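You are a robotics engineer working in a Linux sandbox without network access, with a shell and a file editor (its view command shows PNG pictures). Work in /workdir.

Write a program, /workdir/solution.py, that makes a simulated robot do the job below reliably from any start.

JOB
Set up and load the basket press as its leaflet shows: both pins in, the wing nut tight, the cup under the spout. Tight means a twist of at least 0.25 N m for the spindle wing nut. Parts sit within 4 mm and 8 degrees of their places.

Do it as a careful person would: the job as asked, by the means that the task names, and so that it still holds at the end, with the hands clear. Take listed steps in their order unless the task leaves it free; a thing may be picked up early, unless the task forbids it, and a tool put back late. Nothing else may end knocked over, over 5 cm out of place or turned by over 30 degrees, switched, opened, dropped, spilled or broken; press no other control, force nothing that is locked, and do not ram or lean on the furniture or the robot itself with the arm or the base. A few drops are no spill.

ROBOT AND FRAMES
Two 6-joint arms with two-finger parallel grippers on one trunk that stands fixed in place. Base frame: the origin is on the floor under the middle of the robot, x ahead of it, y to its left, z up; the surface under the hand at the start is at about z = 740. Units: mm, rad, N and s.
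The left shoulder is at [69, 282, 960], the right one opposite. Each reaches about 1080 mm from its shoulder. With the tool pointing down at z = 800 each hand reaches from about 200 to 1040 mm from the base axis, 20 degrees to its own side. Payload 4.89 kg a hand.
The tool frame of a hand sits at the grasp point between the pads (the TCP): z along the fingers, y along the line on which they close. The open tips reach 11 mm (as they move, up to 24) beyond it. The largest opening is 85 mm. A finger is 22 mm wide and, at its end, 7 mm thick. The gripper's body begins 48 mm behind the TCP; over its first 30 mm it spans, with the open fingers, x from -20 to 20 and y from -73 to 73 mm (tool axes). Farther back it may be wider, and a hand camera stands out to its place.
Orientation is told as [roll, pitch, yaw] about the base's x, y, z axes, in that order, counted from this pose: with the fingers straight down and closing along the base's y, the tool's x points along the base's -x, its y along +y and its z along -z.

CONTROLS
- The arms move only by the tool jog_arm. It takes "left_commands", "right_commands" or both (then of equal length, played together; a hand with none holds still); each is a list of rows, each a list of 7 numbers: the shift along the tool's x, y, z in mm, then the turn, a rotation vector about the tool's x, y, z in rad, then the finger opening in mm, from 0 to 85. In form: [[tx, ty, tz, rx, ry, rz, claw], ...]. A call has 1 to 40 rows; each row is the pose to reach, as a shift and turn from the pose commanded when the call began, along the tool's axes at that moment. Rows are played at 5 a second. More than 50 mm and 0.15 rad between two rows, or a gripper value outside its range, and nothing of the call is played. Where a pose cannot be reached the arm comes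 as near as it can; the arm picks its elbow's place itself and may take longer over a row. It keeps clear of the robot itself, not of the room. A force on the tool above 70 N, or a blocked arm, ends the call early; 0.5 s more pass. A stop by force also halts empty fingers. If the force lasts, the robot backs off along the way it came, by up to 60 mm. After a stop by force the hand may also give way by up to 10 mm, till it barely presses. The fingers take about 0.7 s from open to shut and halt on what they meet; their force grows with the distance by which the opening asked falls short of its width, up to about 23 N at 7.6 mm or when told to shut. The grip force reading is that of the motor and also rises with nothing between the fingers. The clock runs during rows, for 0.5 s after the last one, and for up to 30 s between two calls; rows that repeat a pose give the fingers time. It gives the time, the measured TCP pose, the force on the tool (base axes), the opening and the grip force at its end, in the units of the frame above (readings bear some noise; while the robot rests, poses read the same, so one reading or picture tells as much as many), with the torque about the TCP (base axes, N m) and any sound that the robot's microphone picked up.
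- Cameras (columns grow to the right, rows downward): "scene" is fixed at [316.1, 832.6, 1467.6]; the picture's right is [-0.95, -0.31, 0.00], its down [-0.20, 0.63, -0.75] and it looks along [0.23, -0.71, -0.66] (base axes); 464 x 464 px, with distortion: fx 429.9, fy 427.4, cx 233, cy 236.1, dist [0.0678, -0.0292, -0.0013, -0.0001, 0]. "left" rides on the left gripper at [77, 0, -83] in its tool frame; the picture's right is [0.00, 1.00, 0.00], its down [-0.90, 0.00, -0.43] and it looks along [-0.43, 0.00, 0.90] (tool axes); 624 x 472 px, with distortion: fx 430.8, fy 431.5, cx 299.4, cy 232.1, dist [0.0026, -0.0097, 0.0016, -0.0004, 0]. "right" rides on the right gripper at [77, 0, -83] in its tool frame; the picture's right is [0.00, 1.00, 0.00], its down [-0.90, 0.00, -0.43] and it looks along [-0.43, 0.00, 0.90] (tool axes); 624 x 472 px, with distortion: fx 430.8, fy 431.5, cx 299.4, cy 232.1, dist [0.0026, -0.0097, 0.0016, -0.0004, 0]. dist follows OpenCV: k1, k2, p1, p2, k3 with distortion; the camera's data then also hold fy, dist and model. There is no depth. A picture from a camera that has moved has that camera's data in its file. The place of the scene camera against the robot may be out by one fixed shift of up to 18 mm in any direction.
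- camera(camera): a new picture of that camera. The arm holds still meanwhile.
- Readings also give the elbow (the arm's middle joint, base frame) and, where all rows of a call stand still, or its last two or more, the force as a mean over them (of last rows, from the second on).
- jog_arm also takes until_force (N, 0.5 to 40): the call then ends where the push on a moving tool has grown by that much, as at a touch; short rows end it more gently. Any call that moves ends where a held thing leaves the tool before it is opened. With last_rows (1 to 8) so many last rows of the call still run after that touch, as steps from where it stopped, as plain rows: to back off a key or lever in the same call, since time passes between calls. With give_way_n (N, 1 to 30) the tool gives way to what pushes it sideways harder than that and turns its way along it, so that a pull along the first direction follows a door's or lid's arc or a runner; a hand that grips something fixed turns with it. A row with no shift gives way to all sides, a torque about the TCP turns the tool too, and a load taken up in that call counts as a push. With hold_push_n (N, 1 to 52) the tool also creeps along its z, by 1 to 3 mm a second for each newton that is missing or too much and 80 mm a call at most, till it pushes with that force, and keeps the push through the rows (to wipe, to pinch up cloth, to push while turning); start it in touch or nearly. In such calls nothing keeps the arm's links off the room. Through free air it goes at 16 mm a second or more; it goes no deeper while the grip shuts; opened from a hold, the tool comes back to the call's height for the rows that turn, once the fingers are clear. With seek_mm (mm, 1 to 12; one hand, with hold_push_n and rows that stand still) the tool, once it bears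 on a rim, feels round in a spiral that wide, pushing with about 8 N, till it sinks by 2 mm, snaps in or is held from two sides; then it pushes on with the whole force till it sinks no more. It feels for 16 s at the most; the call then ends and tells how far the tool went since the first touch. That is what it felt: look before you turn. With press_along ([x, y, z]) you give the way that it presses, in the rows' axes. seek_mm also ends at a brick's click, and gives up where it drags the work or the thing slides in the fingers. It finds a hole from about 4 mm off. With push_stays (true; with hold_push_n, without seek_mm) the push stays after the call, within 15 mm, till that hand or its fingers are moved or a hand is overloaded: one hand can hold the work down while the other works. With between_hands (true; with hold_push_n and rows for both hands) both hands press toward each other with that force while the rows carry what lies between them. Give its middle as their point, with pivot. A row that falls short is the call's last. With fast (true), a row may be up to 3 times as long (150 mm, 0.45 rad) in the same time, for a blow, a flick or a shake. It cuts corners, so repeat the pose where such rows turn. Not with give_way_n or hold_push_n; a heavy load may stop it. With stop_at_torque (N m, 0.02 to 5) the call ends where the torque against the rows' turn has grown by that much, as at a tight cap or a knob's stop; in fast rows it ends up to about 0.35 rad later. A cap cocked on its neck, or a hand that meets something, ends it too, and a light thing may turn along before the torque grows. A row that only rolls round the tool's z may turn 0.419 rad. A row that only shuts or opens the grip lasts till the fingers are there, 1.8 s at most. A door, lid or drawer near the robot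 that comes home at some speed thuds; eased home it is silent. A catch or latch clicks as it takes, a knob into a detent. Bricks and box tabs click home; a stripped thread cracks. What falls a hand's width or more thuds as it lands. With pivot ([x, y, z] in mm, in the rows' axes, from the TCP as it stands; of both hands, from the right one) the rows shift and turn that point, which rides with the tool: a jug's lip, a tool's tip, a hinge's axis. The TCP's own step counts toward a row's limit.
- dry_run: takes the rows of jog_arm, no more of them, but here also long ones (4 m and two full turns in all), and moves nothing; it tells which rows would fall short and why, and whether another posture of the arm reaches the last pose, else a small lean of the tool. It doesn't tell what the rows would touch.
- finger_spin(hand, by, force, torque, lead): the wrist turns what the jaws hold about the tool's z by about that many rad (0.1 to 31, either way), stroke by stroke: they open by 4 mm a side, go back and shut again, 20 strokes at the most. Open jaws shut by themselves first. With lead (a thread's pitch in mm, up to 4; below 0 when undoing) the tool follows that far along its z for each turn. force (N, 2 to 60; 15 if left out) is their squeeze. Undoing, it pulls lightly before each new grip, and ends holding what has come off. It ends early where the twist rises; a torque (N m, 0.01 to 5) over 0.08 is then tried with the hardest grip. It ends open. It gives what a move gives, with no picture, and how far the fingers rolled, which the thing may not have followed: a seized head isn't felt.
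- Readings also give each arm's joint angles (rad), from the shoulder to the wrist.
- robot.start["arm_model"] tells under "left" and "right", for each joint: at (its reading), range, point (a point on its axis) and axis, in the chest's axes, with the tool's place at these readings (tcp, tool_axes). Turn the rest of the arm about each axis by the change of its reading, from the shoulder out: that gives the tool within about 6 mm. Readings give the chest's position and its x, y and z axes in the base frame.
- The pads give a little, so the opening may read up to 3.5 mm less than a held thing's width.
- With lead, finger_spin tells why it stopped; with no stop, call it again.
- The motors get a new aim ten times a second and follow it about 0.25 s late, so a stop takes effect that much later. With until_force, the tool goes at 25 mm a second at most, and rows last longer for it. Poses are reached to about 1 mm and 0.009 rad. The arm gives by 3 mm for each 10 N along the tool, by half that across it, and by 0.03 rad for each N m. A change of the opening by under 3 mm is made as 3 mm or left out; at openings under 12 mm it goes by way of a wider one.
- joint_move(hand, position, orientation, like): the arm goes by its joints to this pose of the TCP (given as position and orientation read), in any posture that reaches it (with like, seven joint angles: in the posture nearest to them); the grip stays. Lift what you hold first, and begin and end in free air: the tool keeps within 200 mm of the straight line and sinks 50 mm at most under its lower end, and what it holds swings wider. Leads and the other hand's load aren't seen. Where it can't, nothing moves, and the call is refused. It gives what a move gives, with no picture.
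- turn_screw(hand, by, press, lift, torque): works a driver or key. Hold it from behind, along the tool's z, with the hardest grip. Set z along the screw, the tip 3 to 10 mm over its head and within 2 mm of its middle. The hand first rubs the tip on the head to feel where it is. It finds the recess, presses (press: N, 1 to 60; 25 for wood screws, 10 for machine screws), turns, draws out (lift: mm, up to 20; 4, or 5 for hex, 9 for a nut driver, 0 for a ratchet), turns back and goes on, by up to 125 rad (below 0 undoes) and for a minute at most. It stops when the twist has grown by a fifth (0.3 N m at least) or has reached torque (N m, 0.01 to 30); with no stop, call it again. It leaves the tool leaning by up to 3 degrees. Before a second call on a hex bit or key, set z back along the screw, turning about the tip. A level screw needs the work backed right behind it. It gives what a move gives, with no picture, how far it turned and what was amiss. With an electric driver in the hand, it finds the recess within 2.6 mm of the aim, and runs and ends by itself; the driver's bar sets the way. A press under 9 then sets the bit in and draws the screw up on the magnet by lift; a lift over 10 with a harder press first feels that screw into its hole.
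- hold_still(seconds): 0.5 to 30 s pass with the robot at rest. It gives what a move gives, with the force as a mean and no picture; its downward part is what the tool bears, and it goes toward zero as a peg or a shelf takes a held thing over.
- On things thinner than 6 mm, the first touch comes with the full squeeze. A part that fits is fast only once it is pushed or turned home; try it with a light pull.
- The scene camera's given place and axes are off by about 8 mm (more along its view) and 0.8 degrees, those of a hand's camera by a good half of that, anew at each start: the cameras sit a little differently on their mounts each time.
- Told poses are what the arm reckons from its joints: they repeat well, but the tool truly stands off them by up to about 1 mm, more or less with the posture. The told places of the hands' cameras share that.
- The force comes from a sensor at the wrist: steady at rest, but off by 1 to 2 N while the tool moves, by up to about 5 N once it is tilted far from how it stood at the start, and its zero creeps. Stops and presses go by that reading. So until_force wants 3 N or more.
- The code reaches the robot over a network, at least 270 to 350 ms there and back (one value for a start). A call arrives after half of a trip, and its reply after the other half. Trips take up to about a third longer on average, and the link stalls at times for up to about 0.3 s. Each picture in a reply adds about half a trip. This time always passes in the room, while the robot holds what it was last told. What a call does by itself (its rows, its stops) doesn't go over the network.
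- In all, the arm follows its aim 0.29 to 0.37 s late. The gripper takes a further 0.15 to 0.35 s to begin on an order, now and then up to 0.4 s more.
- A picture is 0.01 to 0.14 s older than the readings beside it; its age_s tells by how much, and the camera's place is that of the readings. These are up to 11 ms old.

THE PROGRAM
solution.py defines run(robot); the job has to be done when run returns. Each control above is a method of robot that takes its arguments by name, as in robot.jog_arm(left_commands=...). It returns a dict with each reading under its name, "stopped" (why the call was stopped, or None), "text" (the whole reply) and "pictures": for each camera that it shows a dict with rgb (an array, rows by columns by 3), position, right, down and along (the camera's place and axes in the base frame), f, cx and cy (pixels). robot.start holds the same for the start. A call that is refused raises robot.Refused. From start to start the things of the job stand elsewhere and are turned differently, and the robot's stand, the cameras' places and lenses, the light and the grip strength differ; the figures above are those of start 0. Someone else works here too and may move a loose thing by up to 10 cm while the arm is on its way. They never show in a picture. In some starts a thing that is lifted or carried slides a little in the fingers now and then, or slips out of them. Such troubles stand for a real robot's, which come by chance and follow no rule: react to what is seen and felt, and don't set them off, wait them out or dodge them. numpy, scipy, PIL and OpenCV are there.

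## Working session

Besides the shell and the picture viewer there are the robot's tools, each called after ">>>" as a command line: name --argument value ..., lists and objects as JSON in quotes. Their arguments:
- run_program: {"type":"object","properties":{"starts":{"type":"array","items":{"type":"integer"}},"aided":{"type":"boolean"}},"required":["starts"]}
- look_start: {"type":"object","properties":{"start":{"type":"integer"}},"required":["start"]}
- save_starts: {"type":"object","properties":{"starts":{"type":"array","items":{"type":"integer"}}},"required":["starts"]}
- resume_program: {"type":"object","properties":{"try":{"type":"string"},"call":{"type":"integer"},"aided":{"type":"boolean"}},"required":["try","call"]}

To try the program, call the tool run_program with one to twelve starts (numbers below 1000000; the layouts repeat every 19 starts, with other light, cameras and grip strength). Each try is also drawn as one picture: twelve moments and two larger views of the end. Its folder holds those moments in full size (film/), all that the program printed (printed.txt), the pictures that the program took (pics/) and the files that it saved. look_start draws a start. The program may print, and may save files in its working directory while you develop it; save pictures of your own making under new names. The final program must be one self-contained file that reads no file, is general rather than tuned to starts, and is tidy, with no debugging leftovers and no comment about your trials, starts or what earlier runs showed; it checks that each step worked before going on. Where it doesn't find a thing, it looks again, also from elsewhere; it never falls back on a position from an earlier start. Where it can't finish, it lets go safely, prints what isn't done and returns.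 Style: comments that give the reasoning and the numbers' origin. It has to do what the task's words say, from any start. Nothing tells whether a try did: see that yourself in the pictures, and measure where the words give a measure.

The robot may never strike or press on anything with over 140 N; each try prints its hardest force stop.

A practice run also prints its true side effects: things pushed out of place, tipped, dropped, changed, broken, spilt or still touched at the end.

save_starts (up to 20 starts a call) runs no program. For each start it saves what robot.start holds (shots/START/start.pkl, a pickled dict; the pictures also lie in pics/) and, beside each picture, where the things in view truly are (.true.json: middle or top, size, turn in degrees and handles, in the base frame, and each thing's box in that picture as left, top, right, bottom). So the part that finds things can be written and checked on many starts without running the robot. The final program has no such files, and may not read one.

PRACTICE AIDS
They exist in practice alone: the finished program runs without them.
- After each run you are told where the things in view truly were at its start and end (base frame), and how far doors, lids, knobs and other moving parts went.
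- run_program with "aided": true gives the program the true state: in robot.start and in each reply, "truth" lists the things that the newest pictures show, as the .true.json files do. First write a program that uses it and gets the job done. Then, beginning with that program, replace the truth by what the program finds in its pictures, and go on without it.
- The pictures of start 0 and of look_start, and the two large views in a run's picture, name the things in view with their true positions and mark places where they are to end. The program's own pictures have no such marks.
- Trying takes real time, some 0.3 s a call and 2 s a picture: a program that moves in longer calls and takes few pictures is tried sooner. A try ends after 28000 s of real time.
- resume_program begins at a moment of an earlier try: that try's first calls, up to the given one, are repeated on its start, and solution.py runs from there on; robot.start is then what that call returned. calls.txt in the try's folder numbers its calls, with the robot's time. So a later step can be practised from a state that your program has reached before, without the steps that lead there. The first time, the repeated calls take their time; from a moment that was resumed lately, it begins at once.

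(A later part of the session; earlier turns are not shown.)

```bash
cd /workdir; cat src/e_find.py src/f_hunt.py
```

```text
# --------------------------------------------------------------------------------------
# Finding: the pictures are laid out as maps of level planes, and each kind's outline is
# slid and turned over the maps of the heights at which its edges lie.
# --------------------------------------------------------------------------------------
class Rest:
    """A shape as it lies on the table with one of its directions down, and its edges from above."""

    def __init__(self, shape, down, period, cell):
        self.period = period if abs(down[2]) == 1 else 2 * np.pi
        self.pose = shape.grounded(pose(turn=unit(np.cross(UP, down) + 1e-9 * X) * np.arccos(-down[2])))
        seen = shape.seen_from(apply(inv(self.pose), 3000 * UP))
        points, along = apply(self.pose, shape.points[seen]), shape.along[seen] @ self.pose[:3, :3].T
        points[:, 2] = np.round(points[:, 2] / (3 * cell)) * 3 * cell
        share = (points[:, 2] == points[:, 2:]).mean(1)
        keep = (np.abs(along[:, 2]) < 0.5) & (share > 0.1)  # level edges, at the main heights
        self.points, self.headings = points[keep], np.arctan2(along[keep, 1], along[keep, 0])


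class Kind:
    """A sort of thing: its shape, its colours, and how often it repeats in a turn (0: it is round).

    patches: points on it, with the tint that they show against the table's and its scatter.
    falls: the other directions of its frame that may point down after a fall.
    bar: the least quality of a find. True ones have 0.4 to 0.75, look-alikes up to 0.4.
    """

    def __init__(self, name, shape, patches, repeats=1, down=-UP, falls=(), cell=2.0, bar=0.39):
        self.name, self.shape, self.patches = name, shape, patches
        self.repeats, self.cell, self.bar = repeats, cell, bar
        self.rests = [Rest(shape, unit(way), repeats and 2 * np.pi / repeats, cell) for way in (down, *falls)]
        self.rest = self.rests[0].pose
        # Of a fallen part only the points within its body still show its colour, in any shade.
        self.cores = [(spots - 5 * UP, middle, np.multiply(scatter, (1.5, 1, 1))) for spots, middle, scatter in patches
                      if (spots - 5 * UP > shape.low).all() and (spots - 5 * UP < shape.high).all()]

    def upright(self, T):
        return tilt_of(T @ inv(self.rest)) < 0.25

    def plainest(self, T):
        """Of the poses that are all the same for this shape, the one that is nearest to upright."""
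        if self.shape is PIN or not self.repeats:
            return T @ flat(yaw=np.arctan2(-T[2, 1], -T[2, 0]))
        if self.shape in (BAG, BOARD, BLOCK) and T[2, 2] < 0:
            return T @ about(self.shape.middle, np.pi * X)
        return T

    def likeness(self, poses, views, masks, anyhow=False):
        """From 0 to 1 for each pose: how well the colours there suit this kind."""
        poses, result = np.array(poses), 1.0
        patches = self.cores if anyhow or not self.upright(poses[0]) else self.patches
        for spots, middle, scatter in patches:
            points = spots @ poses[:, :3, :3].swapaxes(1, 2) + poses[:, None, :3, 3]
            total, count = 0.03, 0.1  # what no view shows is in doubt
            for view, mask in zip(views, masks):
                seen = cv2.remap(mask, view.project(points).astype(np.float32), None, cv2.INTER_NEAREST)
                misfit = (((view.tints(points) - middle) / scatter) ** 2).sum(2)
                total, count = total + (seen / (1 + misfit / 12) ** 2).mean(1), count + seen.mean(1)
            result = result * total / count
        return result ** (1 / len(patches))


def ring(radius, z, sweep=np.pi, y=0.0, count=10):
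    return np.c_[arc(radius, -sweep, sweep, (0, y), count), np.full(count, z)]


def half_kind(name, lug_top, lug_tint):
    lugs = np.vstack([ring(5.8, lug_top, y=y) for y in (-POST_Y, POST_Y)])
    # With its hollow side down, a half leans on its lugs.
    return Kind(name, basket_half(lug_top), [(lugs, lug_tint, (0.2, 0.06, 0.06))],
                falls=(UP, X, (-1, 0, -0.2)), cell=3.0, bar=0.3)


# The tints are medians over hand pictures in many lights. Glossy things scatter widely.
GREY, GREY_SCATTER = (-0.18, 0.13), (0.05, 0.05)
BLACK_HALF = half_kind("black-hooped half", BLACK_LUG_TOP, (-0.35, -0.11, 0.11))
SILVER_HALF = half_kind("silver-hooped half", SILVER_LUG_TOP, (0.55, -0.2, 0.17))
HALVES = (BLACK_HALF, SILVER_HALF)
LUGS = {kind: Shape(*kind.shape.solids[-2:]) for kind in HALVES}
MASH_BAG = Kind(
    "mash bag", BAG,
    [(ring(radius, BAG_HEIGHT, 1.1), (-0.3, 0.2, 0.27), (0.2, 0.07, 0.04)) for radius in (20, 36)],
    falls=(X, -X), cell=3.0, bar=0.15)
HALF_MOON = Kind(
    "half-moon board", BOARD, [(ring(30, BOARD_HEIGHT, 1.3), (0.45, -0.12, 0), (0.17, 0.06, 0.08))],
    falls=(X, -X), cell=3.0)
PRESS_BLOCK = Kind(
    "press block", BLOCK,
    [(np.linspace((-28, 0, 26), (28, 0, 26), 9), (-0.1, -0.05, 0.07), (0.4, 0.09, 0.06))]
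    + [(np.linspace((-30, y, 0), (30, y, 0), 9), (-0.2, 0, 0), (0.4, 0.06, 0.06)) for y in (-30, 30)],
    repeats=2, falls=(Y, X))
THRUST_PLATE = Kind(
    "thrust plate", PLATE, [(ring(27, 8), (0.1, 0.38, 0.11), (0.35, 0.22, 0.05))], repeats=0, falls=(UP,))
WING_NUT = Kind(
    "wing nut", NUT, [(ring(11, 22), (-0.3, *GREY), (0.35, *GREY_SCATTER))],
    repeats=2, falls=(UP, Y, (0.33, 1, 0), (-0.33, 1, 0)))  # on its side it rocks from wing to wing
MUST_CUP = Kind(
    "cup", CUP, [(ring(12, 32), (0.2, *GREY), (0.3, *GREY_SCATTER))], repeats=0, falls=(UP, (1, 0, -0.068)))
BASKET_PIN = Kind(
    "pin", PIN,
    [(np.linspace((-2, -4, 9), (-2, 4, 9), 7), (0.2, 0, -0.45), (0.3, 0.1, 0.17)),
     (np.linspace((0, 0, -24), (0, 0, -6), 7), (0.45, *GREY), (0.3, *GREY_SCATTER))],
    down=X, falls=(UP,))
PIN_HOLDER = Kind("pin block", PIN_BLOCK, [(ring(12, 22), (0.42, -0.1, -0.03), (0.17, 0.06, 0.08))], repeats=2)
THE_PRESS = Kind("press", PRESS, [(ring(40, FLOOR), (0.1, 0.4, 0.11), (0.4, 0.3, 0.08))], cell=5.0)
EASEL_REST = pose((-96.5, 0, 0), (np.pi / 2, 0, 0))


def shows_brass(T, views):
    """Whether a pin's head at T is yellow: its blueness is -0.6 or less. Bare lugs and bolts are grey."""
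    return any(np.percentile(view.tints(apply(T, ring(5, 4)[None]))[..., 2], 25) < -0.4 for view in views)


def right_way_up(kind, T, views):
    """The pose T, or for a half the one turned over: but for its lugs it looks the same both ways."""
    if kind not in HALVES:
        return T
    over = T @ about(kind.shape.middle, np.pi * X)
    as_is, turned_over = (fit(LUGS[kind], U, views, (1, 1, 1, 0.01, 0.01, 0.01), [(kind.shape, U)])[1] for U in (T, over))
    return over if turned_over > as_is + 0.2 else T


def best_turns(maps, points, values, cell, period):
    """Slide and turn points over the maps of their heights; per cell, the best sum and its yaw.

    values(yaw) gives the vector that each point is multiplied with.
    """
    radius = np.linalg.norm(points[:, :2], axis=1).max()
    half, turns = int(radius / cell) + 2, int(period * radius / (2 * cell)) + 1
    maps = {z: cv2.copyMakeBorder(field, *[half] * 4, cv2.BORDER_CONSTANT) for z, field in maps.items()}
    best, best_yaw = -np.inf, 0.0
    for yaw in np.arange(turns) * period / turns:
        cells, weights, score = np.rint(turned(points[:, :2], yaw) / cell).astype(int) + half, values(yaw), 0
        for z, field in maps.items():
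            pattern, here = np.zeros((2 * half + 1, 2 * half + 1, *field.shape[2:]), np.float32), points[:, 2] == z
            np.add.at(pattern, tuple(cells[here].T), weights[here])
            score = score + cv2.matchTemplate(field, pattern, cv2.TM_CCORR) / len(points)
        best, best_yaw = np.maximum(best, score), np.where(score > best, yaw, best_yaw)
    return best, best_yaw


class Chart:
    """Bird's-eye maps of the part of the table between two corners, made from several views."""

    def __init__(self, views, low, high, table, others=()):
        self.views, self.low, self.high, self.table, self.others = views, low, high, table, others
        self.masks = [view.open_pixels(others) for view in views]
        self.layers = {}

    def grid(self, cell, height=0.0):
        x, y = np.meshgrid(*(np.arange(self.low[k], self.high[k], cell) for k in (0, 1)), indexing="ij")
        return np.dstack([x, y, np.full(x.shape, self.table + height)])

    def laid_out(self, cell, height):
        """Each view's image on the plane at that height, and where on it the view has sight."""
        points = self.grid(cell, height)
        for view, mask in zip(self.views, self.masks):
            pixels = view.project(points).astype(np.float32)
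            blur = 0.35 * cell * view.focal[0] / max(view.eye[2] - points[0, 0, 2], 100)
            yield (cv2.remap(cv2.GaussianBlur(view.image, (0, 0), blur), pixels, None, cv2.INTER_LINEAR),
                   cv2.erode(cv2.remap(mask, pixels, None, cv2.INTER_NEAREST), None))

    def edges(self, cell, height):
        """Per cell the edge there, as a vector at twice its angle and at most 1 long."""
        if (cell, height) not in self.layers:
            total, count = 0, 0
            for colour, seen in self.laid_out(cell, height):
                x, y = (cv2.Sobel(colour, -1, *order, scale=1 / 8) for order in ((0, 1), (1, 0)))
                edge = np.dstack([(y * y - x * x).sum(2), -2 * (x * y).sum(2)])
                edge /= np.linalg.norm(edge, axis=2, keepdims=True) + (2.5 * EDGE_FLOOR) ** 2
                total, count = total + edge * seen[..., None], count + seen[..., None]
            self.layers[cell, height] = np.float16(total / np.maximum(count, 1))
        return np.float32(self.layers[cell, height])

    def matches(self, kind, rest):
        """Poses of a kind on the table that suit the edges and the colours, the likeliest first."""
        def doubled(yaw):
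            return np.c_[np.cos(2 * (rest.headings + yaw)), np.sin(2 * (rest.headings + yaw))]

        maps = {z: self.edges(kind.cell, z) for z in set(rest.points[:, 2])}
        best, yaws = best_turns(maps, rest.points, doubled, kind.cell, rest.period)
        peaks = np.nonzero((best == ndimage.maximum_filter(best, 3)) & (best > 0.08))
        poses = [flat(*place, yaw) @ rest.pose for place, yaw in zip(self.grid(kind.cell)[peaks], yaws[peaks])]
        if not poses:
            return []
        scores = best[peaks] * np.hstack([kind.likeness(some, self.views, self.masks) for some in batches(poses, 2000)])
        return [poses[k] for k in np.argsort(-scores)[:300] if scores[k] > 0.15 * scores.max()]

    def find(self, kind, others, rests, tries=10):
        """(quality, pose) of what looks like a kind and overlaps none of the others, the best first."""
        found, spread = [], (1.5 * kind.cell, 1.5 * kind.cell, 0.01, 1e-5, 1e-5, 0.12)
        for rest in rests:
            tried = []
            for guess in self.matches(kind, rest):
                repeated = any(d < 10 and a < 0.3 for d, a in (gap(guess, T) for T in tried))
                if len(tried) < tries and not repeated and not overlaps(kind.shape, guess, others):
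                    tried.append(guess)
                    T, support = fit(kind.shape, guess, self.views, spread, others)
                    found.append((support * kind.likeness([T], self.views, self.masks)[0] ** 0.5, T))
        kept = []
        for quality, T in sorted(found, key=lambda pair: -pair[0]):
            if not overlaps(kind.shape, T, others + [(kind.shape, U) for _, U in kept]):
                kept.append((quality, T))
        return kept

    def easel(self):
        """The pose of the easel whose outline covers most white paper and least table, or None."""
        views, votes = [view.coarser(4) for view in self.views], []
        for view, mask in zip(views, self.masks):
            bright, red, blue = np.moveaxis(tint(view.image) - view.lens.wood, -1, 0)
            # Paper is 0.22 to 0.38 bluer than the wood, worn wood up to 0.15. Dark print says
            # nothing, nor does the olive shade behind the panel.
            paper, wood = np.abs(blue - red - 0.31) < 0.13, (blue - red < 0.15) & (red > -0.08)
            votes.append((paper - 2.0 * wood) * (bright > -0.4) * cv2.resize(mask, view.size, interpolation=cv2.INTER_NEAREST))
        corners = apply(EASEL_REST, [(x, z, y) for x, z in ((0, 0), (193, 0), (151, 265)) for y in (-210, 210)])

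        def covered(poses, penalty=2.0):
            points, total = np.array([apply(T, corners) for T in poses]), 0
            for view, vote in zip(views, votes):
                weights = np.maximum(vote, -penalty).ravel()
                total += np.array([cv2.fillConvexPoly(np.zeros_like(vote), cv2.convexHull(pixels), 1).ravel() @ weights
                                   for pixels in np.clip(view.project(points), -2e4, 2e4).astype(np.int32)])
            return total

        rng = np.random.default_rng(0)
        tries = rng.uniform((380, self.low[1], self.table, 0), (*self.high, self.table, 2 * np.pi), (2000, 4))
        for scatter in (90, 70, 50, 35, 20, 12, 6):  # mm; while it is wide, a near miss costs little
            kept = tries[np.argsort(-covered([flat(*row) for row in tries], 35 / scatter))[:30]]
            tries = kept[rng.integers(30, size=600)] + rng.normal(size=(600, 4)) * scatter * (1, 1, 0, 1 / 200)
            tries[:200, 3] += rng.integers(4, size=200) * np.pi / 2
            tries[-30:] = kept
            tries[:, 0] = np.maximum(tries[:, 0], 380)  # nearer than that is the robot's own pale base
        scores = covered([flat(*row) for row in tries])
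        if scores.max() < 700:  # pixels; the end of an easel at the border of one view has more
            return None
        # The outline hardly tells front from back; the edges do.
        return max((fit(EASEL, flat(*tries[scores.argmax()]) @ flat(yaw=turn) @ EASEL_REST, self.views,
                        (10, 10, 0.01, 1e-5, 1e-5, 0.05), self.others) for turn in (0, np.pi)),
                   key=lambda pair: pair[1] * covered([pair[0] @ inv(EASEL_REST)])[0])[0]

    def bare(self, cell):
        """Per cell, whether most views show plain wood there."""
        odd, plain = 0, 0
        for view, (colour, seen) in zip(self.views, self.laid_out(cell, 0)):
            tints = tint(colour) - view.lens.wood
            slope = np.hypot(*np.gradient(tints[..., 0]))
            strange = (np.abs(tints[..., 1:]).max(2) > 0.09) | (slope > 0.1)
            odd, plain = odd + seen * strange, plain + seen * ~strange
        return plain > odd


def overlaps(shape, T, others):
    """Whether a good part of the shape would lie in one of the (shape, pose) pairs, or the reverse."""
    def sunk(distances):
        return (distances < -1.5).mean() > 0.1 or (distances < 2).mean() > 0.5

    return any(sunk(a.distance(apply(D, b.points[::5])))
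               for other, U in others
               if np.linalg.norm(apply(T, shape.middle) - apply(U, other.middle)) < shape.radius + other.radius
               for a, b, D in ((shape, other, inv(T) @ U), (other, shape, inv(U) @ T)))


def learn_wood(views, table):
    """Note each camera's tint of the table, which fills most of what it sees."""
    spots = np.array([(x, y, table) for x in range(400, 900, 10) for y in range(-450, 450, 10)])
    for lens in {view.lens for view in views}:
        seen = [view.sample(view.project(spots)[None])[0][view.shows(spots)] for view in views if view.lens is lens]
        lens.wood = tint(np.median(np.vstack(seen), 0))


# --------------------------------------------------------------------------------------
# Finding again: a part that has fallen may lie anyhow, and on anything. It is sought
# among the edges that neither the survey's pictures nor the known things account for.
# --------------------------------------------------------------------------------------
SPHERE = Rotation.random(400, 0).apply(UP)  # directions some 10 degrees apart


@functools.lru_cache(maxsize=None)
def sketches(shape):
    """For each direction of SPHERE, the indices of 40 edge points that show from there."""
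    seen = (shape.seen_from(shape.middle + 300 * way) for way in SPHERE)
    return np.array([index[np.linspace(0, len(index) - 1, 40).astype(int)] for index in seen])


def changes(view, old, table, gone):
    """From 0 to 1 per pixel: how much a view differs from an older one from the same place.

    gone: the (shape, pose) pairs that have left since. All counts as new where they were.
    """
    pixels = old.project(view.on_plane(np.dstack(np.meshgrid(*map(np.arange, view.size))), table + 20))
    before, now = (cv2.GaussianBlur(tint(image), (0, 0), 1) for image in (old.sample(pixels), view.image))
    now -= np.median(now - before, (0, 1))  # the exposure follows what is in view
    square = np.ones((5, 5), np.uint8)  # the pictures match to within two pixels
    excess = now - np.clip(now, cv2.erode(before, square), cv2.dilate(before, square))
    # Brightness counts little, since shadows change it as well.
    change = cv2.dilate(np.clip(np.linalg.norm(excess / (0.3, 0.06, 0.06), axis=2) - 0.3, 0, 1), square)
    return np.float16(np.where(view.open_pixels(gone), change, np.maximum(change, 0.7)) * old.frames(pixels))


class Clues:
    """A view's unexplained edges, and for eight directions the distance to the nearest of them."""

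    def __init__(self, view, shape, others):
        self.view, self.shape, self.mask = view, shape, view.open_pixels()
        known = np.zeros_like(self.mask)
        for other, T in others:
            points = apply(T, other.points[other.seen_from(apply(inv(T), view.eye))])
            u, v = np.rint(view.project(points[view.shows(points, others)])).astype(int).T
            known[v, u] = 1
        self.weight = np.float16(view.news * self.mask * (1 - 0.8 * cv2.dilate(known, np.ones((5, 5), np.uint8))))
        colour, blur = (tint(view.image) * HUE_WEIGHTS, 1.5) if shape.by_hue else (view.image, 0.5)
        x, y = (cv2.Sobel(cv2.GaussianBlur(np.float32(colour), (0, 0), blur), -1, *order) for order in ((1, 0), (0, 1)))
        floor = 8 * EDGE_FLOOR  # Sobel gives eight times the slope
        edges = cv2.Canny(np.int16(x), np.int16(y), 0.5 * floor, 1.5 * floor, L2gradient=True)
        self.edges = (edges > 0) & (self.weight > 0.1)
        heading = np.arctan2(-2 * (x * y).sum(2), (y * y - x * x).sum(2)) / 2
        lines = (self.edges & (np.abs(wrap(heading - k * np.pi / 8, np.pi)) < 0.3) for k in range(8))
        distances = (cv2.distanceTransform(np.uint8(~line), cv2.DIST_L2, 3) for line in lines)
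        self.thirds = np.dstack([cv2.convertScaleAbs(distance, alpha=3) for distance in distances])  # of a pixel

    def spots(self, table, rng):
        """Points at random heights on the sight lines of the edges, the more the newer these are."""
        v, u = np.nonzero(self.edges)
        pixels = np.repeat(np.c_[u, v], 8, axis=0)
        share = self.weight[pixels[:, 1], pixels[:, 0]] ** 2 * ((self.view.eye[2] - table) / 500) ** 2
        pixels = pixels[rng.random(len(pixels)) < share]
        return self.view.on_plane(pixels, table + rng.exponential(45, len(pixels)))

    def hits(self, poses, width):
        """Per pose, how many of its 40 points lie within about width mm of an edge, and how many are in view."""
        view, shape, turns = self.view, self.shape, poses[:, :3, :3]
        sight = view.eye - poses[:, :3, 3] - turns @ shape.middle
        index = sketches(shape)[((sight[:, None] @ turns)[:, 0] @ SPHERE.T).argmax(1)]
        points = shape.points[index] @ turns.swapaxes(1, 2) + poses[:, None, :3, 3]
        pixels = view.project(points)
        along = view.project(points + shape.along[index] @ turns.swapaxes(1, 2)) - pixels
        heading = np.rint(np.arctan2(along[..., 1], along[..., 0]) * 8 / np.pi).astype(int) % 8
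        u, v = np.moveaxis(np.clip(np.rint(pixels).astype(int), 0, view.size - 1), -1, 0)
        miss = self.thirds[v, u, heading] / 3 * np.linalg.norm(sight, axis=1)[:, None] / view.focal[0]
        return (np.float32(self.weight[v, u]) ** 0.5 / (1 + (miss / width) ** 2)).sum(1), self.mask[v, u].sum(1)


class Hunt:
    """The search for a kind in some views, among the known (shape, pose) pairs."""

    def __init__(self, kind, views, table, others):
        self.kind, self.views, self.table, self.others = kind, views, table, others
        self.clues, self.rng = [Clues(view, kind.shape, others) for view in views], np.random.default_rng(0)
        self.spots = np.zeros((0, 3))
        for clues in self.clues:
            spots = clues.spots(table, self.rng)
            heights = np.min([spots[:, 2] - table] + [shape.distance(apply(inv(T), spots)) for shape, T in others], 0)
            spots = spots[(heights > 0) & (heights < 25)]  # a part rests on something
            self.spots = np.vstack([self.spots, spots[clues.view.shows(spots, others)]])

    def varied(self, poses, twists):
        """The poses shifted along the base's axes, and turned about the shape's middle."""
        middle, out = self.kind.shape.middle, poses.copy()
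        out[:, :3, :3] = Rotation.from_rotvec(twists[:, 3:]).as_matrix() @ poses[:, :3, :3]
        out[:, :3, 3] += twists[:, :3] + (poses - out)[:, :3, :3] @ middle
        return out

    def sunk(self, poses):
        """How far the shape would reach into the table at each pose."""
        corners = self.kind.shape.corners
        bottom = (poses[:, 2, :3] @ corners[::len(corners) // 40 + 1].T).min(1) + poses[:, 2, 3]
        return np.maximum(self.table - bottom, 0)

    def scores(self, poses, width):
        hit, seen = np.sum([clues.hits(poses, width) for clues in self.clues], axis=0)
        likeness = self.kind.likeness(poses, self.views, [clues.mask for clues in self.clues], anyhow=True)
        return hit / (seen + 20) * likeness ** 0.5 / (1 + (self.sunk(poses) / (2 * width)) ** 2)

    def climb(self, spots, count=16000):
        """The best (score, pose) near some spots: of many random poses the better ones are varied, ever less."""
        rng, shape, size = self.rng, self.kind.shape, self.kind.shape.radius
        rests = [shifted(T, -apply(T, shape.middle)) for rest in self.kind.rests
                 for T in (flat(yaw=yaw) @ rest.pose for yaw in np.arange(90) * np.pi / 45)]
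        poses = self.varied(rng.choice(rests, count), np.c_[
            rng.choice(spots, count) + rng.normal(size=(count, 3)) * size * (0.3, 0.3, 0.15),
            rng.normal(size=(count, 3)) * rng.choice([0, 0.2, 0.7], (count, 1))])
        poses[:, 2, 3] += self.sunk(poses)
        scores = np.hstack([self.scores(some, 0.12 * size) for some in batches(poses, 4000)])
        for keep, share in ((240, 0.12), (160, 0.1), (100, 0.08), (60, 0.06), (40, 0.045), (30, 0.03), (20, 0.02)):
            parents = poses[np.argsort(-scores)[:keep]]
            poses = np.tile(parents, (5000 // keep, 1, 1))
            twists = rng.normal(size=(len(poses), 6)) * rng.uniform(0.3, 1.2, (len(poses), 1)) * np.repeat((size, 1.7), 3)
            poses = np.vstack([parents, self.varied(poses, share * twists)])
            scores = self.scores(poses, max(0.7 * share * size, 1.0))
            best = scores.reshape(-1, keep).argmax(0) * keep + np.arange(keep)
            poses, scores = poses[best], scores[best]
        return scores.max(), poses[scores.argmax()]

    def leads(self, least):
        """Poses in which the kind may lie, the likeliest first. True ones score 0.2 to 0.6."""
        spots, shape = self.spots, self.kind.shape
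        while len(spots) > 20:
            score, T = self.climb(spots)
            if score < least:
                return
            yield T
            for clues in self.clues:  # its edges are not to count again
                clues.weight *= clues.view.open_pixels([(shape, T)])
            spots = spots[np.linalg.norm((spots - apply(T, shape.middle))[:, :2], axis=1) > shape.radius + 25]

    def possible(self, T):
        """Whether a part can lie at T: on a known thing, or so low that the table or some clutter bears it."""
        shape = self.kind.shape
        points = apply(T, shape.points[::5])
        borne = any(other.distance(apply(inv(U), points)).min() < 4 for other, U in self.others)
        return (borne or points[:, 2].min() < self.table + 30) and not overlaps(shape, T, self.others)

    def identify(self, lead, views):
        """The (quality, pose) of the part near a lead, as some close views have it."""
        kind, shape, masks = self.kind, self.kind.shape, [view.open_pixels() for view in views]

        def rated(T, spread=(2, 2, 2, 0.06, 0.06, 0.06)):
            T, support = fit(shape, T, views, spread, self.others)
            # Only a half tells by its colours which way up it is. Of the others, the lower end is merely darker.
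            ways_up = [T] if kind in HALVES else [T, T @ about(shape.middle, np.pi * X)]
            likeness = kind.likeness(ways_up, views, masks, anyhow=True).max()
            return support * likeness ** 0.5 * self.possible(T), kind.plainest(T)

        def best(finds):
            return max(finds, key=lambda pair: pair[0] + 0.03 * kind.upright(pair[1]))

        point, size = apply(lead, shape.middle), shape.high - shape.low
        near = self.spots[np.linalg.norm((self.spots - point)[:, :2], axis=1) < shape.radius + 25]
        quality, T = rated(lead)
        for spots in (np.vstack([near, point]), [point]) * 2:
            quality, T = best([(quality, T), rated(self.climb(spots)[1])])
            if quality > kind.bar:
                break
        # A part may look almost the same when it is turned so as to fill the same box, or on by a few staves.
        twins = [T @ about(shape.middle, turn.as_rotvec()) @ flat(yaw=staves * np.pi / 10)
                 for turn in Rotation.create_group("O") if np.abs(np.abs(turn.apply(size)) - size).max() < 7
                 for staves in (range(-3, 4) if kind in HALVES else [0])]
        quality, T = best(map(rated, twins))
        # If it looks as well standing on the table, it is taken to do so.
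        standing = flat(z=self.table, yaw=yaw_of(T @ inv(kind.rest))) @ kind.rest
        standing = shifted(standing, (apply(T, shape.middle) - apply(standing, shape.middle)) * (1, 1, 0))
        standing = rated(standing, (2, 2, 0.01, 1e-5, 1e-5, 0.06))
        return standing if standing[0] > quality - 0.04 else (quality, T)
```

```bash
cd /workdir; cat src/g_body.py src/h_arm.py
```

```text
# --------------------------------------------------------------------------------------
# The robot's body: gripper outline (measured from pictures of one hand) and arm geometry.
# --------------------------------------------------------------------------------------
WIDE = 85.0
FINGER = Shape(Solid(box(-11.5, 11.5, 0, 7.5), -38, 0.5, edges=""),
               Solid(box(-11.5, 11.5, 7, 14), -38, -5, edges=""),
               Solid(box(-16, 16, -2, 34), -58, -34, edges=""))


def tip_reach(opening):
    """How far the fingertips stand past the TCP: they swing on a 57 mm link, from 11 to 24.7."""
    return np.sqrt(57.15 ** 2 - (opening / 2 - 5.2) ** 2) - 32.4


def finger_poses(opening):
    return [flat(yaw=turn) @ pose((0, opening / 2, tip_reach(opening))) for turn in (0, np.pi)]


def beads(a, b, radius, spacing=None):
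    """Balls (x, y, z, radius) that fill the rod from a to b."""
    a, b = np.array(a, float), np.array(b, float)
    count = int(np.linalg.norm(b - a) / (spacing or 0.7 * radius)) + 2
    return np.c_[np.linspace(a, b, count), np.full(count, float(radius))]


@functools.lru_cache(maxsize=None)
def gripper_balls(opening):
    """The gripper as balls in the tool's frame; the radii hold a margin, none at the pads."""
    y, tip = opening / 2, tip_reach(opening)
    knuckle = (66 - 0.08 * (WIDE - opening), -88 + 0.27 * (WIDE - opening))
    side = [beads((x, y + dy, tip), (x, y + dy, tip - 37), 0, 5)
            for x in (-11, -5.5, 0, 5.5, 11) for dy in (0, 7)]
    side += [beads((x, y + 13, tip - 7), (x, y + 13, tip - 37), 0.5, 6) for x in (-8, 0, 8)]
    for x in (-1, 1):
        side += [beads((7 * x, y + 7, tip - 44), (7 * x, y + 25, tip - 48), 8.5),
                 beads((7 * x, y + 25, tip - 48), (7 * x, *knuckle), 8.5),
                 beads((8 * x, y + 7, tip - 44), (13 * x, 13, -77), 8.5)]
    side += [beads((0, 6, -66), (0, 26, -84), 19)]
    side = np.vstack(side)
    return np.vstack([side, side * (1, -1, 1, 1), beads((0, 0, -125), (0, 0, -200), 44),
                      beads((-36, 0, -100), (-36, 0, -110), 26), beads((45, 0, -118), (82, 0, -100), 22)])


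class Kinematics:
    """A six-joint arm with an offset wrist, in the posture it starts in (elbow up)."""

    def __init__(self, model, chest, outward):
        points = apply(chest, model["point"])
        self.base, self.outward = points[0], outward
        self.limits = np.array(model["range"], float)[[0, 1, 3, 4, 5, 6]]
        self.shoulder_in = np.linalg.norm(points[1] - points[0])
        self.wrist_in = np.linalg.norm(points[5] - points[4])
        self.forearm = np.linalg.norm(points[4] - points[3])
        across = unit(points[0] - points[1])
        self.elbow_in = (points[0] - points[3]) @ across
        self.upper_arm = np.linalg.norm(np.cross(points[3] - points[1], across))
        axis = chest[:3, :3] @ np.array(model["axis"][5], float)
        tcp = apply(chest, model["tcp"])
        self.wrist_link = abs((points[6] - points[5]) @ axis)
        self.tool_length = np.linalg.norm(np.cross(tcp - points[5], axis))

    def _frame(self, heading):
        return np.array([np.cos(heading), np.sin(heading), 0]), np.array([-np.sin(heading), np.cos(heading), 0])

    def solve(self, T, slack=0.05):
        """Joint angles for a tool pose, or None if it lies out of reach or near a joint's end."""
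        axis = T[:3, 2]
        wrist = T[:3, 3] - self.tool_length * axis - self.base
        offset, distance = self.elbow_in + self.wrist_in, np.hypot(wrist[0], wrist[1])
        if distance < 1.5 * offset:
            return None
        heading = np.arctan2(wrist[1], wrist[0]) + self.outward * np.arcsin(offset / distance)
        ahead, left = self._frame(heading)
        swing = np.arccos(np.clip(-self.outward * axis @ left, -1, 1))
        # Pointing inward the wrist is singular; folded outward, the hand meets the forearm at 2.6.
        if not 0.4 + slack < swing < 2.45 - slack:
            return None
        link = unit(np.cross(axis, left))
        forward, rise = (wrist - self.wrist_link * link) @ ahead, (wrist - self.wrist_link * link)[2]
        bend = (forward ** 2 + rise ** 2 - self.upper_arm ** 2 - self.forearm ** 2) / (2 * self.upper_arm * self.forearm)
        if not -1 < bend < np.cos(0.2 + slack):  # an arm almost straight follows badly
            return None
        elbow = np.arccos(bend)
        shoulder = np.arctan2(forward, rise) - np.arctan2(self.forearm * np.sin(elbow),
                                                          self.upper_arm + self.forearm * bend)
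        pitch = np.arctan2(-link[2], link @ ahead)
        roll = np.arctan2(np.cross(-link, T[:3, 0]) @ axis, -link @ T[:3, 0])
        joints = np.array([-self.outward * heading, shoulder, elbow, shoulder + elbow - pitch, swing,
                           -self.outward * roll])
        inside = (joints > self.limits[:, 0] + slack) & (joints < self.limits[:, 1] - slack)
        return joints if inside.all() else None

    def chain(self, joints):
        """Elbow, the three wrist points, the sideways direction and the tool's pose."""
        ahead, left = self._frame(-self.outward * joints[0])
        inward = -self.outward * left
        shoulder, fore, pitch = joints[1], joints[1] + joints[2], joints[1] + joints[2] - joints[3]
        elbow = self.base + self.elbow_in * inward + self.upper_arm * (np.sin(shoulder) * ahead + np.cos(shoulder) * UP)
        first = elbow + self.forearm * (np.sin(fore) * ahead + np.cos(fore) * UP)
        second = first + self.wrist_in * inward
        link = np.cos(pitch) * ahead - np.sin(pitch) * UP
        third = second + self.wrist_link * link
        axis = np.sin(joints[4]) * np.cross(left, link) + np.cos(joints[4]) * inward
        T = np.eye(4)
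        T[:3] = np.c_[-link, np.cross(link, axis), axis, third + self.tool_length * axis]
        return elbow, first, second, third, inward, T @ flat(yaw=-self.outward * joints[5])

    def tool(self, joints):
        return self.chain(joints)[-1]

    def screws(self, joints):
        """How each joint shifts and turns the hand, per rad: one column a joint, in the base frame."""
        back = inv(self.tool(joints))
        return np.transpose([twist_of(self.tool(joints + step) @ back) for step in 1e-4 * np.eye(6)]) / 1e-4

    def balls(self, joints):
        """The wrist and the links before it as balls, a few mm thicker than they are."""
        elbow, first, second, third, inward, T = self.chain(joints)
        link, axis, fore = unit(third - second), T[:3, 2], unit(first - elbow)
        upper, shoulder = elbow + (self.shoulder_in - self.elbow_in) * inward, self.base + self.shoulder_in * inward
        wrist = [beads(first, second, 50), beads(second - 20 * link, third, 50),
                 beads(third - 20 * axis, third + 40 * axis, 48)]
        links = [beads(elbow, first, 54, spacing=15), np.array([(*first - 20 * inward, 49), (*first + 30 * fore, 45)]),
                 beads(elbow, upper + 10 * inward, 67, spacing=25), beads(upper, shoulder, 66, spacing=30),
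                 beads(shoulder, self.base, 75), beads(self.base, self.base - 160 * UP, 80)]
        return np.vstack(wrist), np.vstack(links)


# --------------------------------------------------------------------------------------
# Moving: what stands in the way, and arms that go round it.
# --------------------------------------------------------------------------------------
FAR = 40.0  # clearances are only worked out up to this
TRAVEL_MARGIN = 15.0
TALLEST = 290.0  # nothing on the table is taller than a leaflet on its easel


class Trouble(Exception):
    """A step did not work out; the caller may try it another way."""


class Stuck(Exception):
    """The job cannot go on."""


class Surprise(Trouble):
    """The hand felt something else than it should have, near a point."""

    def __init__(self, point, message):
        super().__init__(message)
        self.point = point


class Lost(Surprise):
    """A thing is no longer where it was thought to be."""

    def __init__(self, thing, message):
        super().__init__(thing.middle, message)
        self.thing = thing


class Thing:
    """Something on the table, with the pose at which it was last seen or left."""

    def __init__(self, shape, T, kind=None, margin=0.0):
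        self.shape, self.pose, self.kind, self.margin = shape, T, kind, margin
        self.place = None  # the place in the press that it fills

    @property
    def middle(self):
        return apply(self.pose, self.shape.middle)

    def balls(self):
        points = self.shape.points[::len(self.shape.points) // 200 + 1]
        return np.c_[points, np.zeros(len(points))]


def moved(T, balls):
    return np.c_[apply(T, balls[:, :3]), balls[:, 3]]


def ball_gap(a, b):
    return (cdist(a[:, :3], b[:, :3]) - a[:, 3:] - b[:, 3]).min()


class FloorPlan:
    """Where the table is bare, apart from the known things on it."""
    CELL = 4.0

    def __init__(self, chart, things):
        self.places, bare = chart.grid(self.CELL), chart.bare(self.CELL)
        for thing in things:
            if thing.kind:  # a part will go, with its shadow and what it hides
                bare |= np.linalg.norm((self.places - thing.middle)[..., :2], axis=2) < thing.shape.radius + 12
        # Specks of a few cells come from the wood's grain and from the rims of shadows.
        self.room, foreign = self.distances(ndimage.median_filter(~bare, 3)), ndimage.median_filter(~bare, 5)
        for thing in things:
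            if not thing.kind:
                feet = apply(inv(thing.pose), self.places[foreign])
                foreign[foreign] = thing.shape.distance(feet) > 50
        self.broad = self.distances(self.distances(~foreign) > 35) - 35

    def distances(self, cells):
        """How far each place is from the marked cells, and from the plan's border."""
        return ndimage.distance_transform_edt(np.pad(~cells, 1))[1:-1, 1:-1] * self.CELL

    def read(self, field, points):
        return ndimage.map_coordinates(field, (points[:, :2] - self.places[0, 0, :2]).T / self.CELL, order=0)

    def bare_room(self, points):
        """How far points are from the table's edge and from all on it but the loose parts."""
        return self.read(self.room, points)

    def broad_room(self, points):
        """How far points are from unknown things that are over 70 mm wide."""
        return self.read(self.broad, points)


class World:
    def __init__(self, table):
        self.table = table
        self.unseen = TALLEST  # the height of what may stand on the table without being known
        self.things, self.press = [], None
        self.floor_plan = None
        self.failed, self.fixed = [], []  # the grasps that did not work, and the easels that did not slide
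        self.slack, self.leeway = 0.12, 0.0  # rad kept from the joints' ends; mm added to each clearance

    @contextlib.contextmanager
    def lenient(self, leeway):
        """Use up the reserve that plans keep, so that a part's slight slide does not undo one."""
        before, self.slack, self.leeway = (self.slack, self.leeway), 0.05, leeway
        try:
            yield
        finally:
            self.slack, self.leeway = before

    def headroom(self, balls):
        """The least height of the balls over the table, and over what may stand on it unseen."""
        balls = balls[balls[:, 0] > 200]  # the shoulders stay behind this, and no part lies there
        heights = self.unseen
        if self.unseen and self.floor_plan:  # a foreign thing with a broad foot may be a stand with rods
            heights = np.where(self.floor_plan.broad_room(balls) < balls[:, 3] + TRAVEL_MARGIN, TALLEST, heights)
        return (balls[:, 2] - balls[:, 3] - self.table - heights).min(initial=FAR)

    def clearance(self, balls, ignore=()):
        """The least distance of the balls from the things on the table."""
        points, radii = balls[:, :3], balls[:, 3]
        least = FAR
        for thing in self.things:
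            if thing not in ignore:
                near = np.linalg.norm(points - thing.middle, axis=1) - radii < thing.shape.radius + FAR
                if near.any():
                    distance = thing.shape.distance(apply(inv(thing.pose), points[near]))
                    least = min(least, (distance - radii[near]).min() - thing.margin)
        return least

    def raised(self, shape, T):
        """A fitted pose, moved up as far as the shape would reach into the table there."""
        return shifted(T, max(0.0, self.table - apply(T, shape.points)[:, 2].min()) * UP)

    def bulk(self, ignore=()):
        return [(thing.shape, thing.pose) for thing in self.things if thing not in ignore]

    def easels(self):
        return [(shape, T) for shape, T in self.bulk() if shape is EASEL]


class Arm:
    def __init__(self, robot, side, world):
        self.robot, self.side, self.world = robot, side, world
        self.outward = 1 if side == "left" else -1
        chest = pose(robot.start["chest position"])
        chest[:3, :3] = np.array(robot.start["chest axes"]).T
        self.kinematics = Kinematics(robot.start["arm_model"][side], chest, self.outward)
        self.lens, self.other = Lens(), None
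        self.held, self.hold, self.grasp = None, None, None  # hold: its pose in the tool's frame
        self.note(robot.start)
        self.told_aim, self.asked_opening = self.told, WIDE  # what was last commanded
        self.mount = inv(self.told) @ View(robot.start["pictures"][side], self.lens, self.screws).told
        self.aside = flat(340, self.outward * 600, TABLE + 400) @ TOOL_DOWN  # where it waits for the other
        self.parked = self.body(self.kinematics.solve(self.aside))
        self.rng = np.random.default_rng(1)

    # ---- readings and pictures
    def note(self, reply):
        def reading(name):
            return np.array(reply[f"{self.side}_{name}"], float)

        self.told = pose(reading("position"), Rotation.from_euler("xyz", reading("orientation")).as_rotvec()) @ TOOL_DOWN
        self.joints = reading("joint angles")[[0, 1, 3, 4, 5, 6]]
        self.screws = self.kinematics.screws(self.joints)
        self.force, self.torque = reading("force"), reading("wrist_torque")
        self.opening, self.squeeze = float(reading("opening")), float(reading("grasp_force"))
        self.stopped = reply["stopped"]
        if self.held:
            self.held.pose = self.tool @ self.hold

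    @property
    def tool(self):
        return self.lens.correction(self.screws) @ self.told

    @property
    def aim(self):
        return self.lens.correction(self.screws) @ self.told_aim

    def fingers(self):
        return [(FINGER, self.tool @ T) for T in finger_poses(min(self.opening, WIDE))]

    def look(self):
        picture = self.robot.camera(camera=self.side)["pictures"][self.side]
        return View(picture, self.lens, self.screws, self.fingers() + self.other.fingers())

    def aimed(self, target, distance, heading=0.0, slant=0.0):
        """The tool pose from which the camera sees the target, slanting by that much toward heading."""
        camera = flat(*target, heading) @ pose(turn=(0, -slant, 0)) @ TOOL_DOWN @ flat(z=-distance, yaw=np.pi / 2)
        return camera @ inv(self.mount @ self.lens.offset)

    def downward(self):
        """The way down, along the tool's axes."""
        return [float(-part) for part in self.aim[2, :3]]

    # ---- plain moves
    def send(self, poses, opening=None, **options):
        """Play tool poses as rows; returns why it stopped early, if it did."""
        if opening is not None:
            self.asked_opening = float(np.clip(opening, 0, WIDE))
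        poses = list(poses)
        while poses:
            rows = []
            while poses and len(rows) < 40:
                step = inv(self.aim) @ poses[0]
                if rows and np.linalg.norm(turn_of(step)) > 3.1416:  # a rotation vector wraps at pi
                    break
                rows.append([*map(float, step[:3, 3]), *map(float, turn_of(step)), self.asked_opening])
                last = self.told_aim @ pose(rows[-1][:3], rows[-1][3:6])
                poses.pop(0)
            reply = self.robot.jog_arm(**{f"{self.side}_commands": rows}, **options)
            self.note(reply)
            self.other.note(reply)
            self.told_aim = self.told if self.stopped or "hold_push_n" in options else last
            if self.held and (self.opening < self.grasp.width / 2 or "left the tool" in str(self.stopped)):
                thing, self.held = self.held, None
                raise Lost(thing, f"the {thing.kind.name} slipped out of the fingers")
            if self.stopped:
                break
        return self.stopped

    def line(self, goal, step=25.0, opening=None, **options):
        return self.send(steps(self.aim, goal, step), opening, **options)

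    def rise(self, *heights):
        """Go straight up through these heights, one row each."""
        self.send([shifted(self.aim, height * UP) for height in heights])

    def grip(self, opening):
        self.send([self.aim] * 2, opening)

    # ---- planned moves
    def body(self, joints):
        """The arm and its hand as balls, for the other arm to keep off."""
        hand = moved(self.kinematics.tool(joints), gripper_balls(round(self.opening)))
        return np.vstack([*self.kinematics.balls(joints), hand[::2]])

    def clearance(self, path, gripper):
        """The least clearance along a list of joint angles: from things and arms, and from the table."""
        other, balls, least = self.other.body(self.other.joints), [], FAR
        for joints in path:
            wrist, links = self.kinematics.balls(joints)
            hand = moved(self.kinematics.tool(joints), gripper)
            balls.append(np.vstack([hand, wrist, links]))
            least = min(least, ball_gap(hand[hand[:, 3] > 8], links), ball_gap(balls[-1], other))
        balls = np.vstack(balls)
        return np.array([min(least, self.world.clearance(balls, [self.held])), self.world.headroom(balls)])

    def room(self, T, opening, ignore=()):
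        """The clearance at one tool pose, with the other arm parked; the tips may near the table."""
        world, joints = self.world, self.kinematics.solve(T, self.world.slack)
        hand = moved(T, gripper_balls(round(opening)))
        if joints is None or hand[:, 2].min() < world.table + 0.4:
            return -np.inf
        wrist, links = self.kinematics.balls(joints)
        bulky = hand[hand[:, 3] > 8]
        body = np.vstack([bulky, wrist, links])
        return world.leeway + min(ball_gap(bulky, links) - 10, ball_gap(body, self.other.parked) - FAR, world.headroom(body),
                                  world.clearance(np.vstack([hand, wrist, links]), ignore))

    def sweep(self, start, end, step, turn):
        """Joint angles from start to end, so close that the tool moves by step and turn at most."""
        tools = [self.kinematics.tool(joints) for joints in np.linspace(start, end, 7)]
        count = 6 * max(max(d / step, a / turn) for d, a in map(gap, tools, tools[1:]))
        return np.linspace(start, end, int(count) + 2)

    def route(self, goal, opening):
        """A short chain of joint angles to the goal that keeps clear of everything."""
        solve = self.kinematics.solve
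        gripper = gripper_balls(round(self.opening))
        if self.held:
            gripper = np.vstack([gripper, moved(self.hold, self.held.balls())])
        elif abs(opening - self.opening) > 5:
            gripper = np.vstack([gripper, gripper_balls(round(opening))])
        ends = [self.joints, solve(goal, slack=0.0)]
        if ends[1] is None:
            raise Trouble("a pose lies out of reach")
        # A leg that begins or ends in a tight place may stay as tight.
        margins = [np.minimum(TRAVEL_MARGIN, self.clearance([end], gripper) - 1) for end in ends]
        if margins[1].min() < -5:
            raise Trouble("a pose is not clear")
        nodes, blocked, free = list(ends), set(), set()
        for scatter in (0, 0.15, 0.3, 0.5):
            # Waypoints: raised, and where the reach gives out drawn in toward the shoulder.
            for share, rise in itertools.product((0, 0.5, 1), (50, 110, 180, 260, 340)):
                T = self.kinematics.tool(ends[0] + share * (ends[1] - ends[0]) + self.rng.normal(size=6) * scatter)
                back = unit((self.kinematics.base - T[:3, 3]) * (1, 1, 0))
                options = (solve(shifted(T, rise * UP + pull * back)) for pull in (0, 60, 130, 220))
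                joints = next((option for option in options if option is not None), None)
                if joints is not None and self.clearance([joints], gripper).min() > TRAVEL_MARGIN:
                    nodes.append(joints)
            places = np.array([self.kinematics.tool(joints)[:3, 3] for joints in nodes])
            costs = cdist(places, places) + 60 * cdist(nodes, nodes) + 30
            if margins[0][1] < 0:  # a hand that is down among unseen things leaves upward
                blocked |= {(0, k) for k in np.flatnonzero(unit(places - places[0])[:, 2] < 0.6)}
            while chain := cheapest_chain(costs, blocked):
                for leg in zip(chain, chain[1:]):
                    if leg not in free:
                        margin = np.min([(TRAVEL_MARGIN,) * 2] + [margins[k] for k in leg if k < 2], axis=0)
                        path = self.sweep(nodes[leg[0]], nodes[leg[1]], 15, 0.12)
                        if (self.clearance(path, gripper) < margin).any():
                            blocked.add(leg)
                            break
                        free.add(leg)
                else:
                    return [nodes[k] for k in chain]
        raise Trouble("no clear way")

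    def travel(self, goal, opening=None):
        # Rows count from the commanded pose, which is not told after a stop. In free air the
        # reading stands for it.
        self.told_aim = self.told
        opening = self.asked_opening if opening is None else opening
        chain = self.route(goal, opening)
        step = 30 if self.held else 45  # a row may be 50 mm and 0.15 rad
        path = np.vstack([self.sweep(a, b, step, 0.13)[1:] for a, b in zip(chain, chain[1:])])
        poses = [self.aim] + [self.kinematics.tool(joints) for joints in path]
        # Ease in and out.
        poses = [between(poses[0], poses[1], 0.35)] + poses[1:-1] + [between(poses[-2], goal, 0.7), goal, goal]
        self.send(poses, opening)
        if self.stopped or gap(self.tool, goal)[0] > 12:
            raise Trouble(f"the {self.side} arm did not get there ({self.stopped})")
        self.told_aim = self.told


def cheapest_chain(costs, blocked):
    """Dijkstra from node 0 to node 1, leaving out the blocked legs."""
    queue, done = [(0.0, (0,))], set()
    while queue:
        cost, chain = heapq.heappop(queue)
        here = chain[-1]
        if here == 1:
            return chain
        if here not in done:
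            done.add(here)
            for there in range(len(costs)):
                if there not in done and (here, there) not in blocked:
                    heapq.heappush(queue, (cost + costs[here, there], chain + (there,)))
    return None
```

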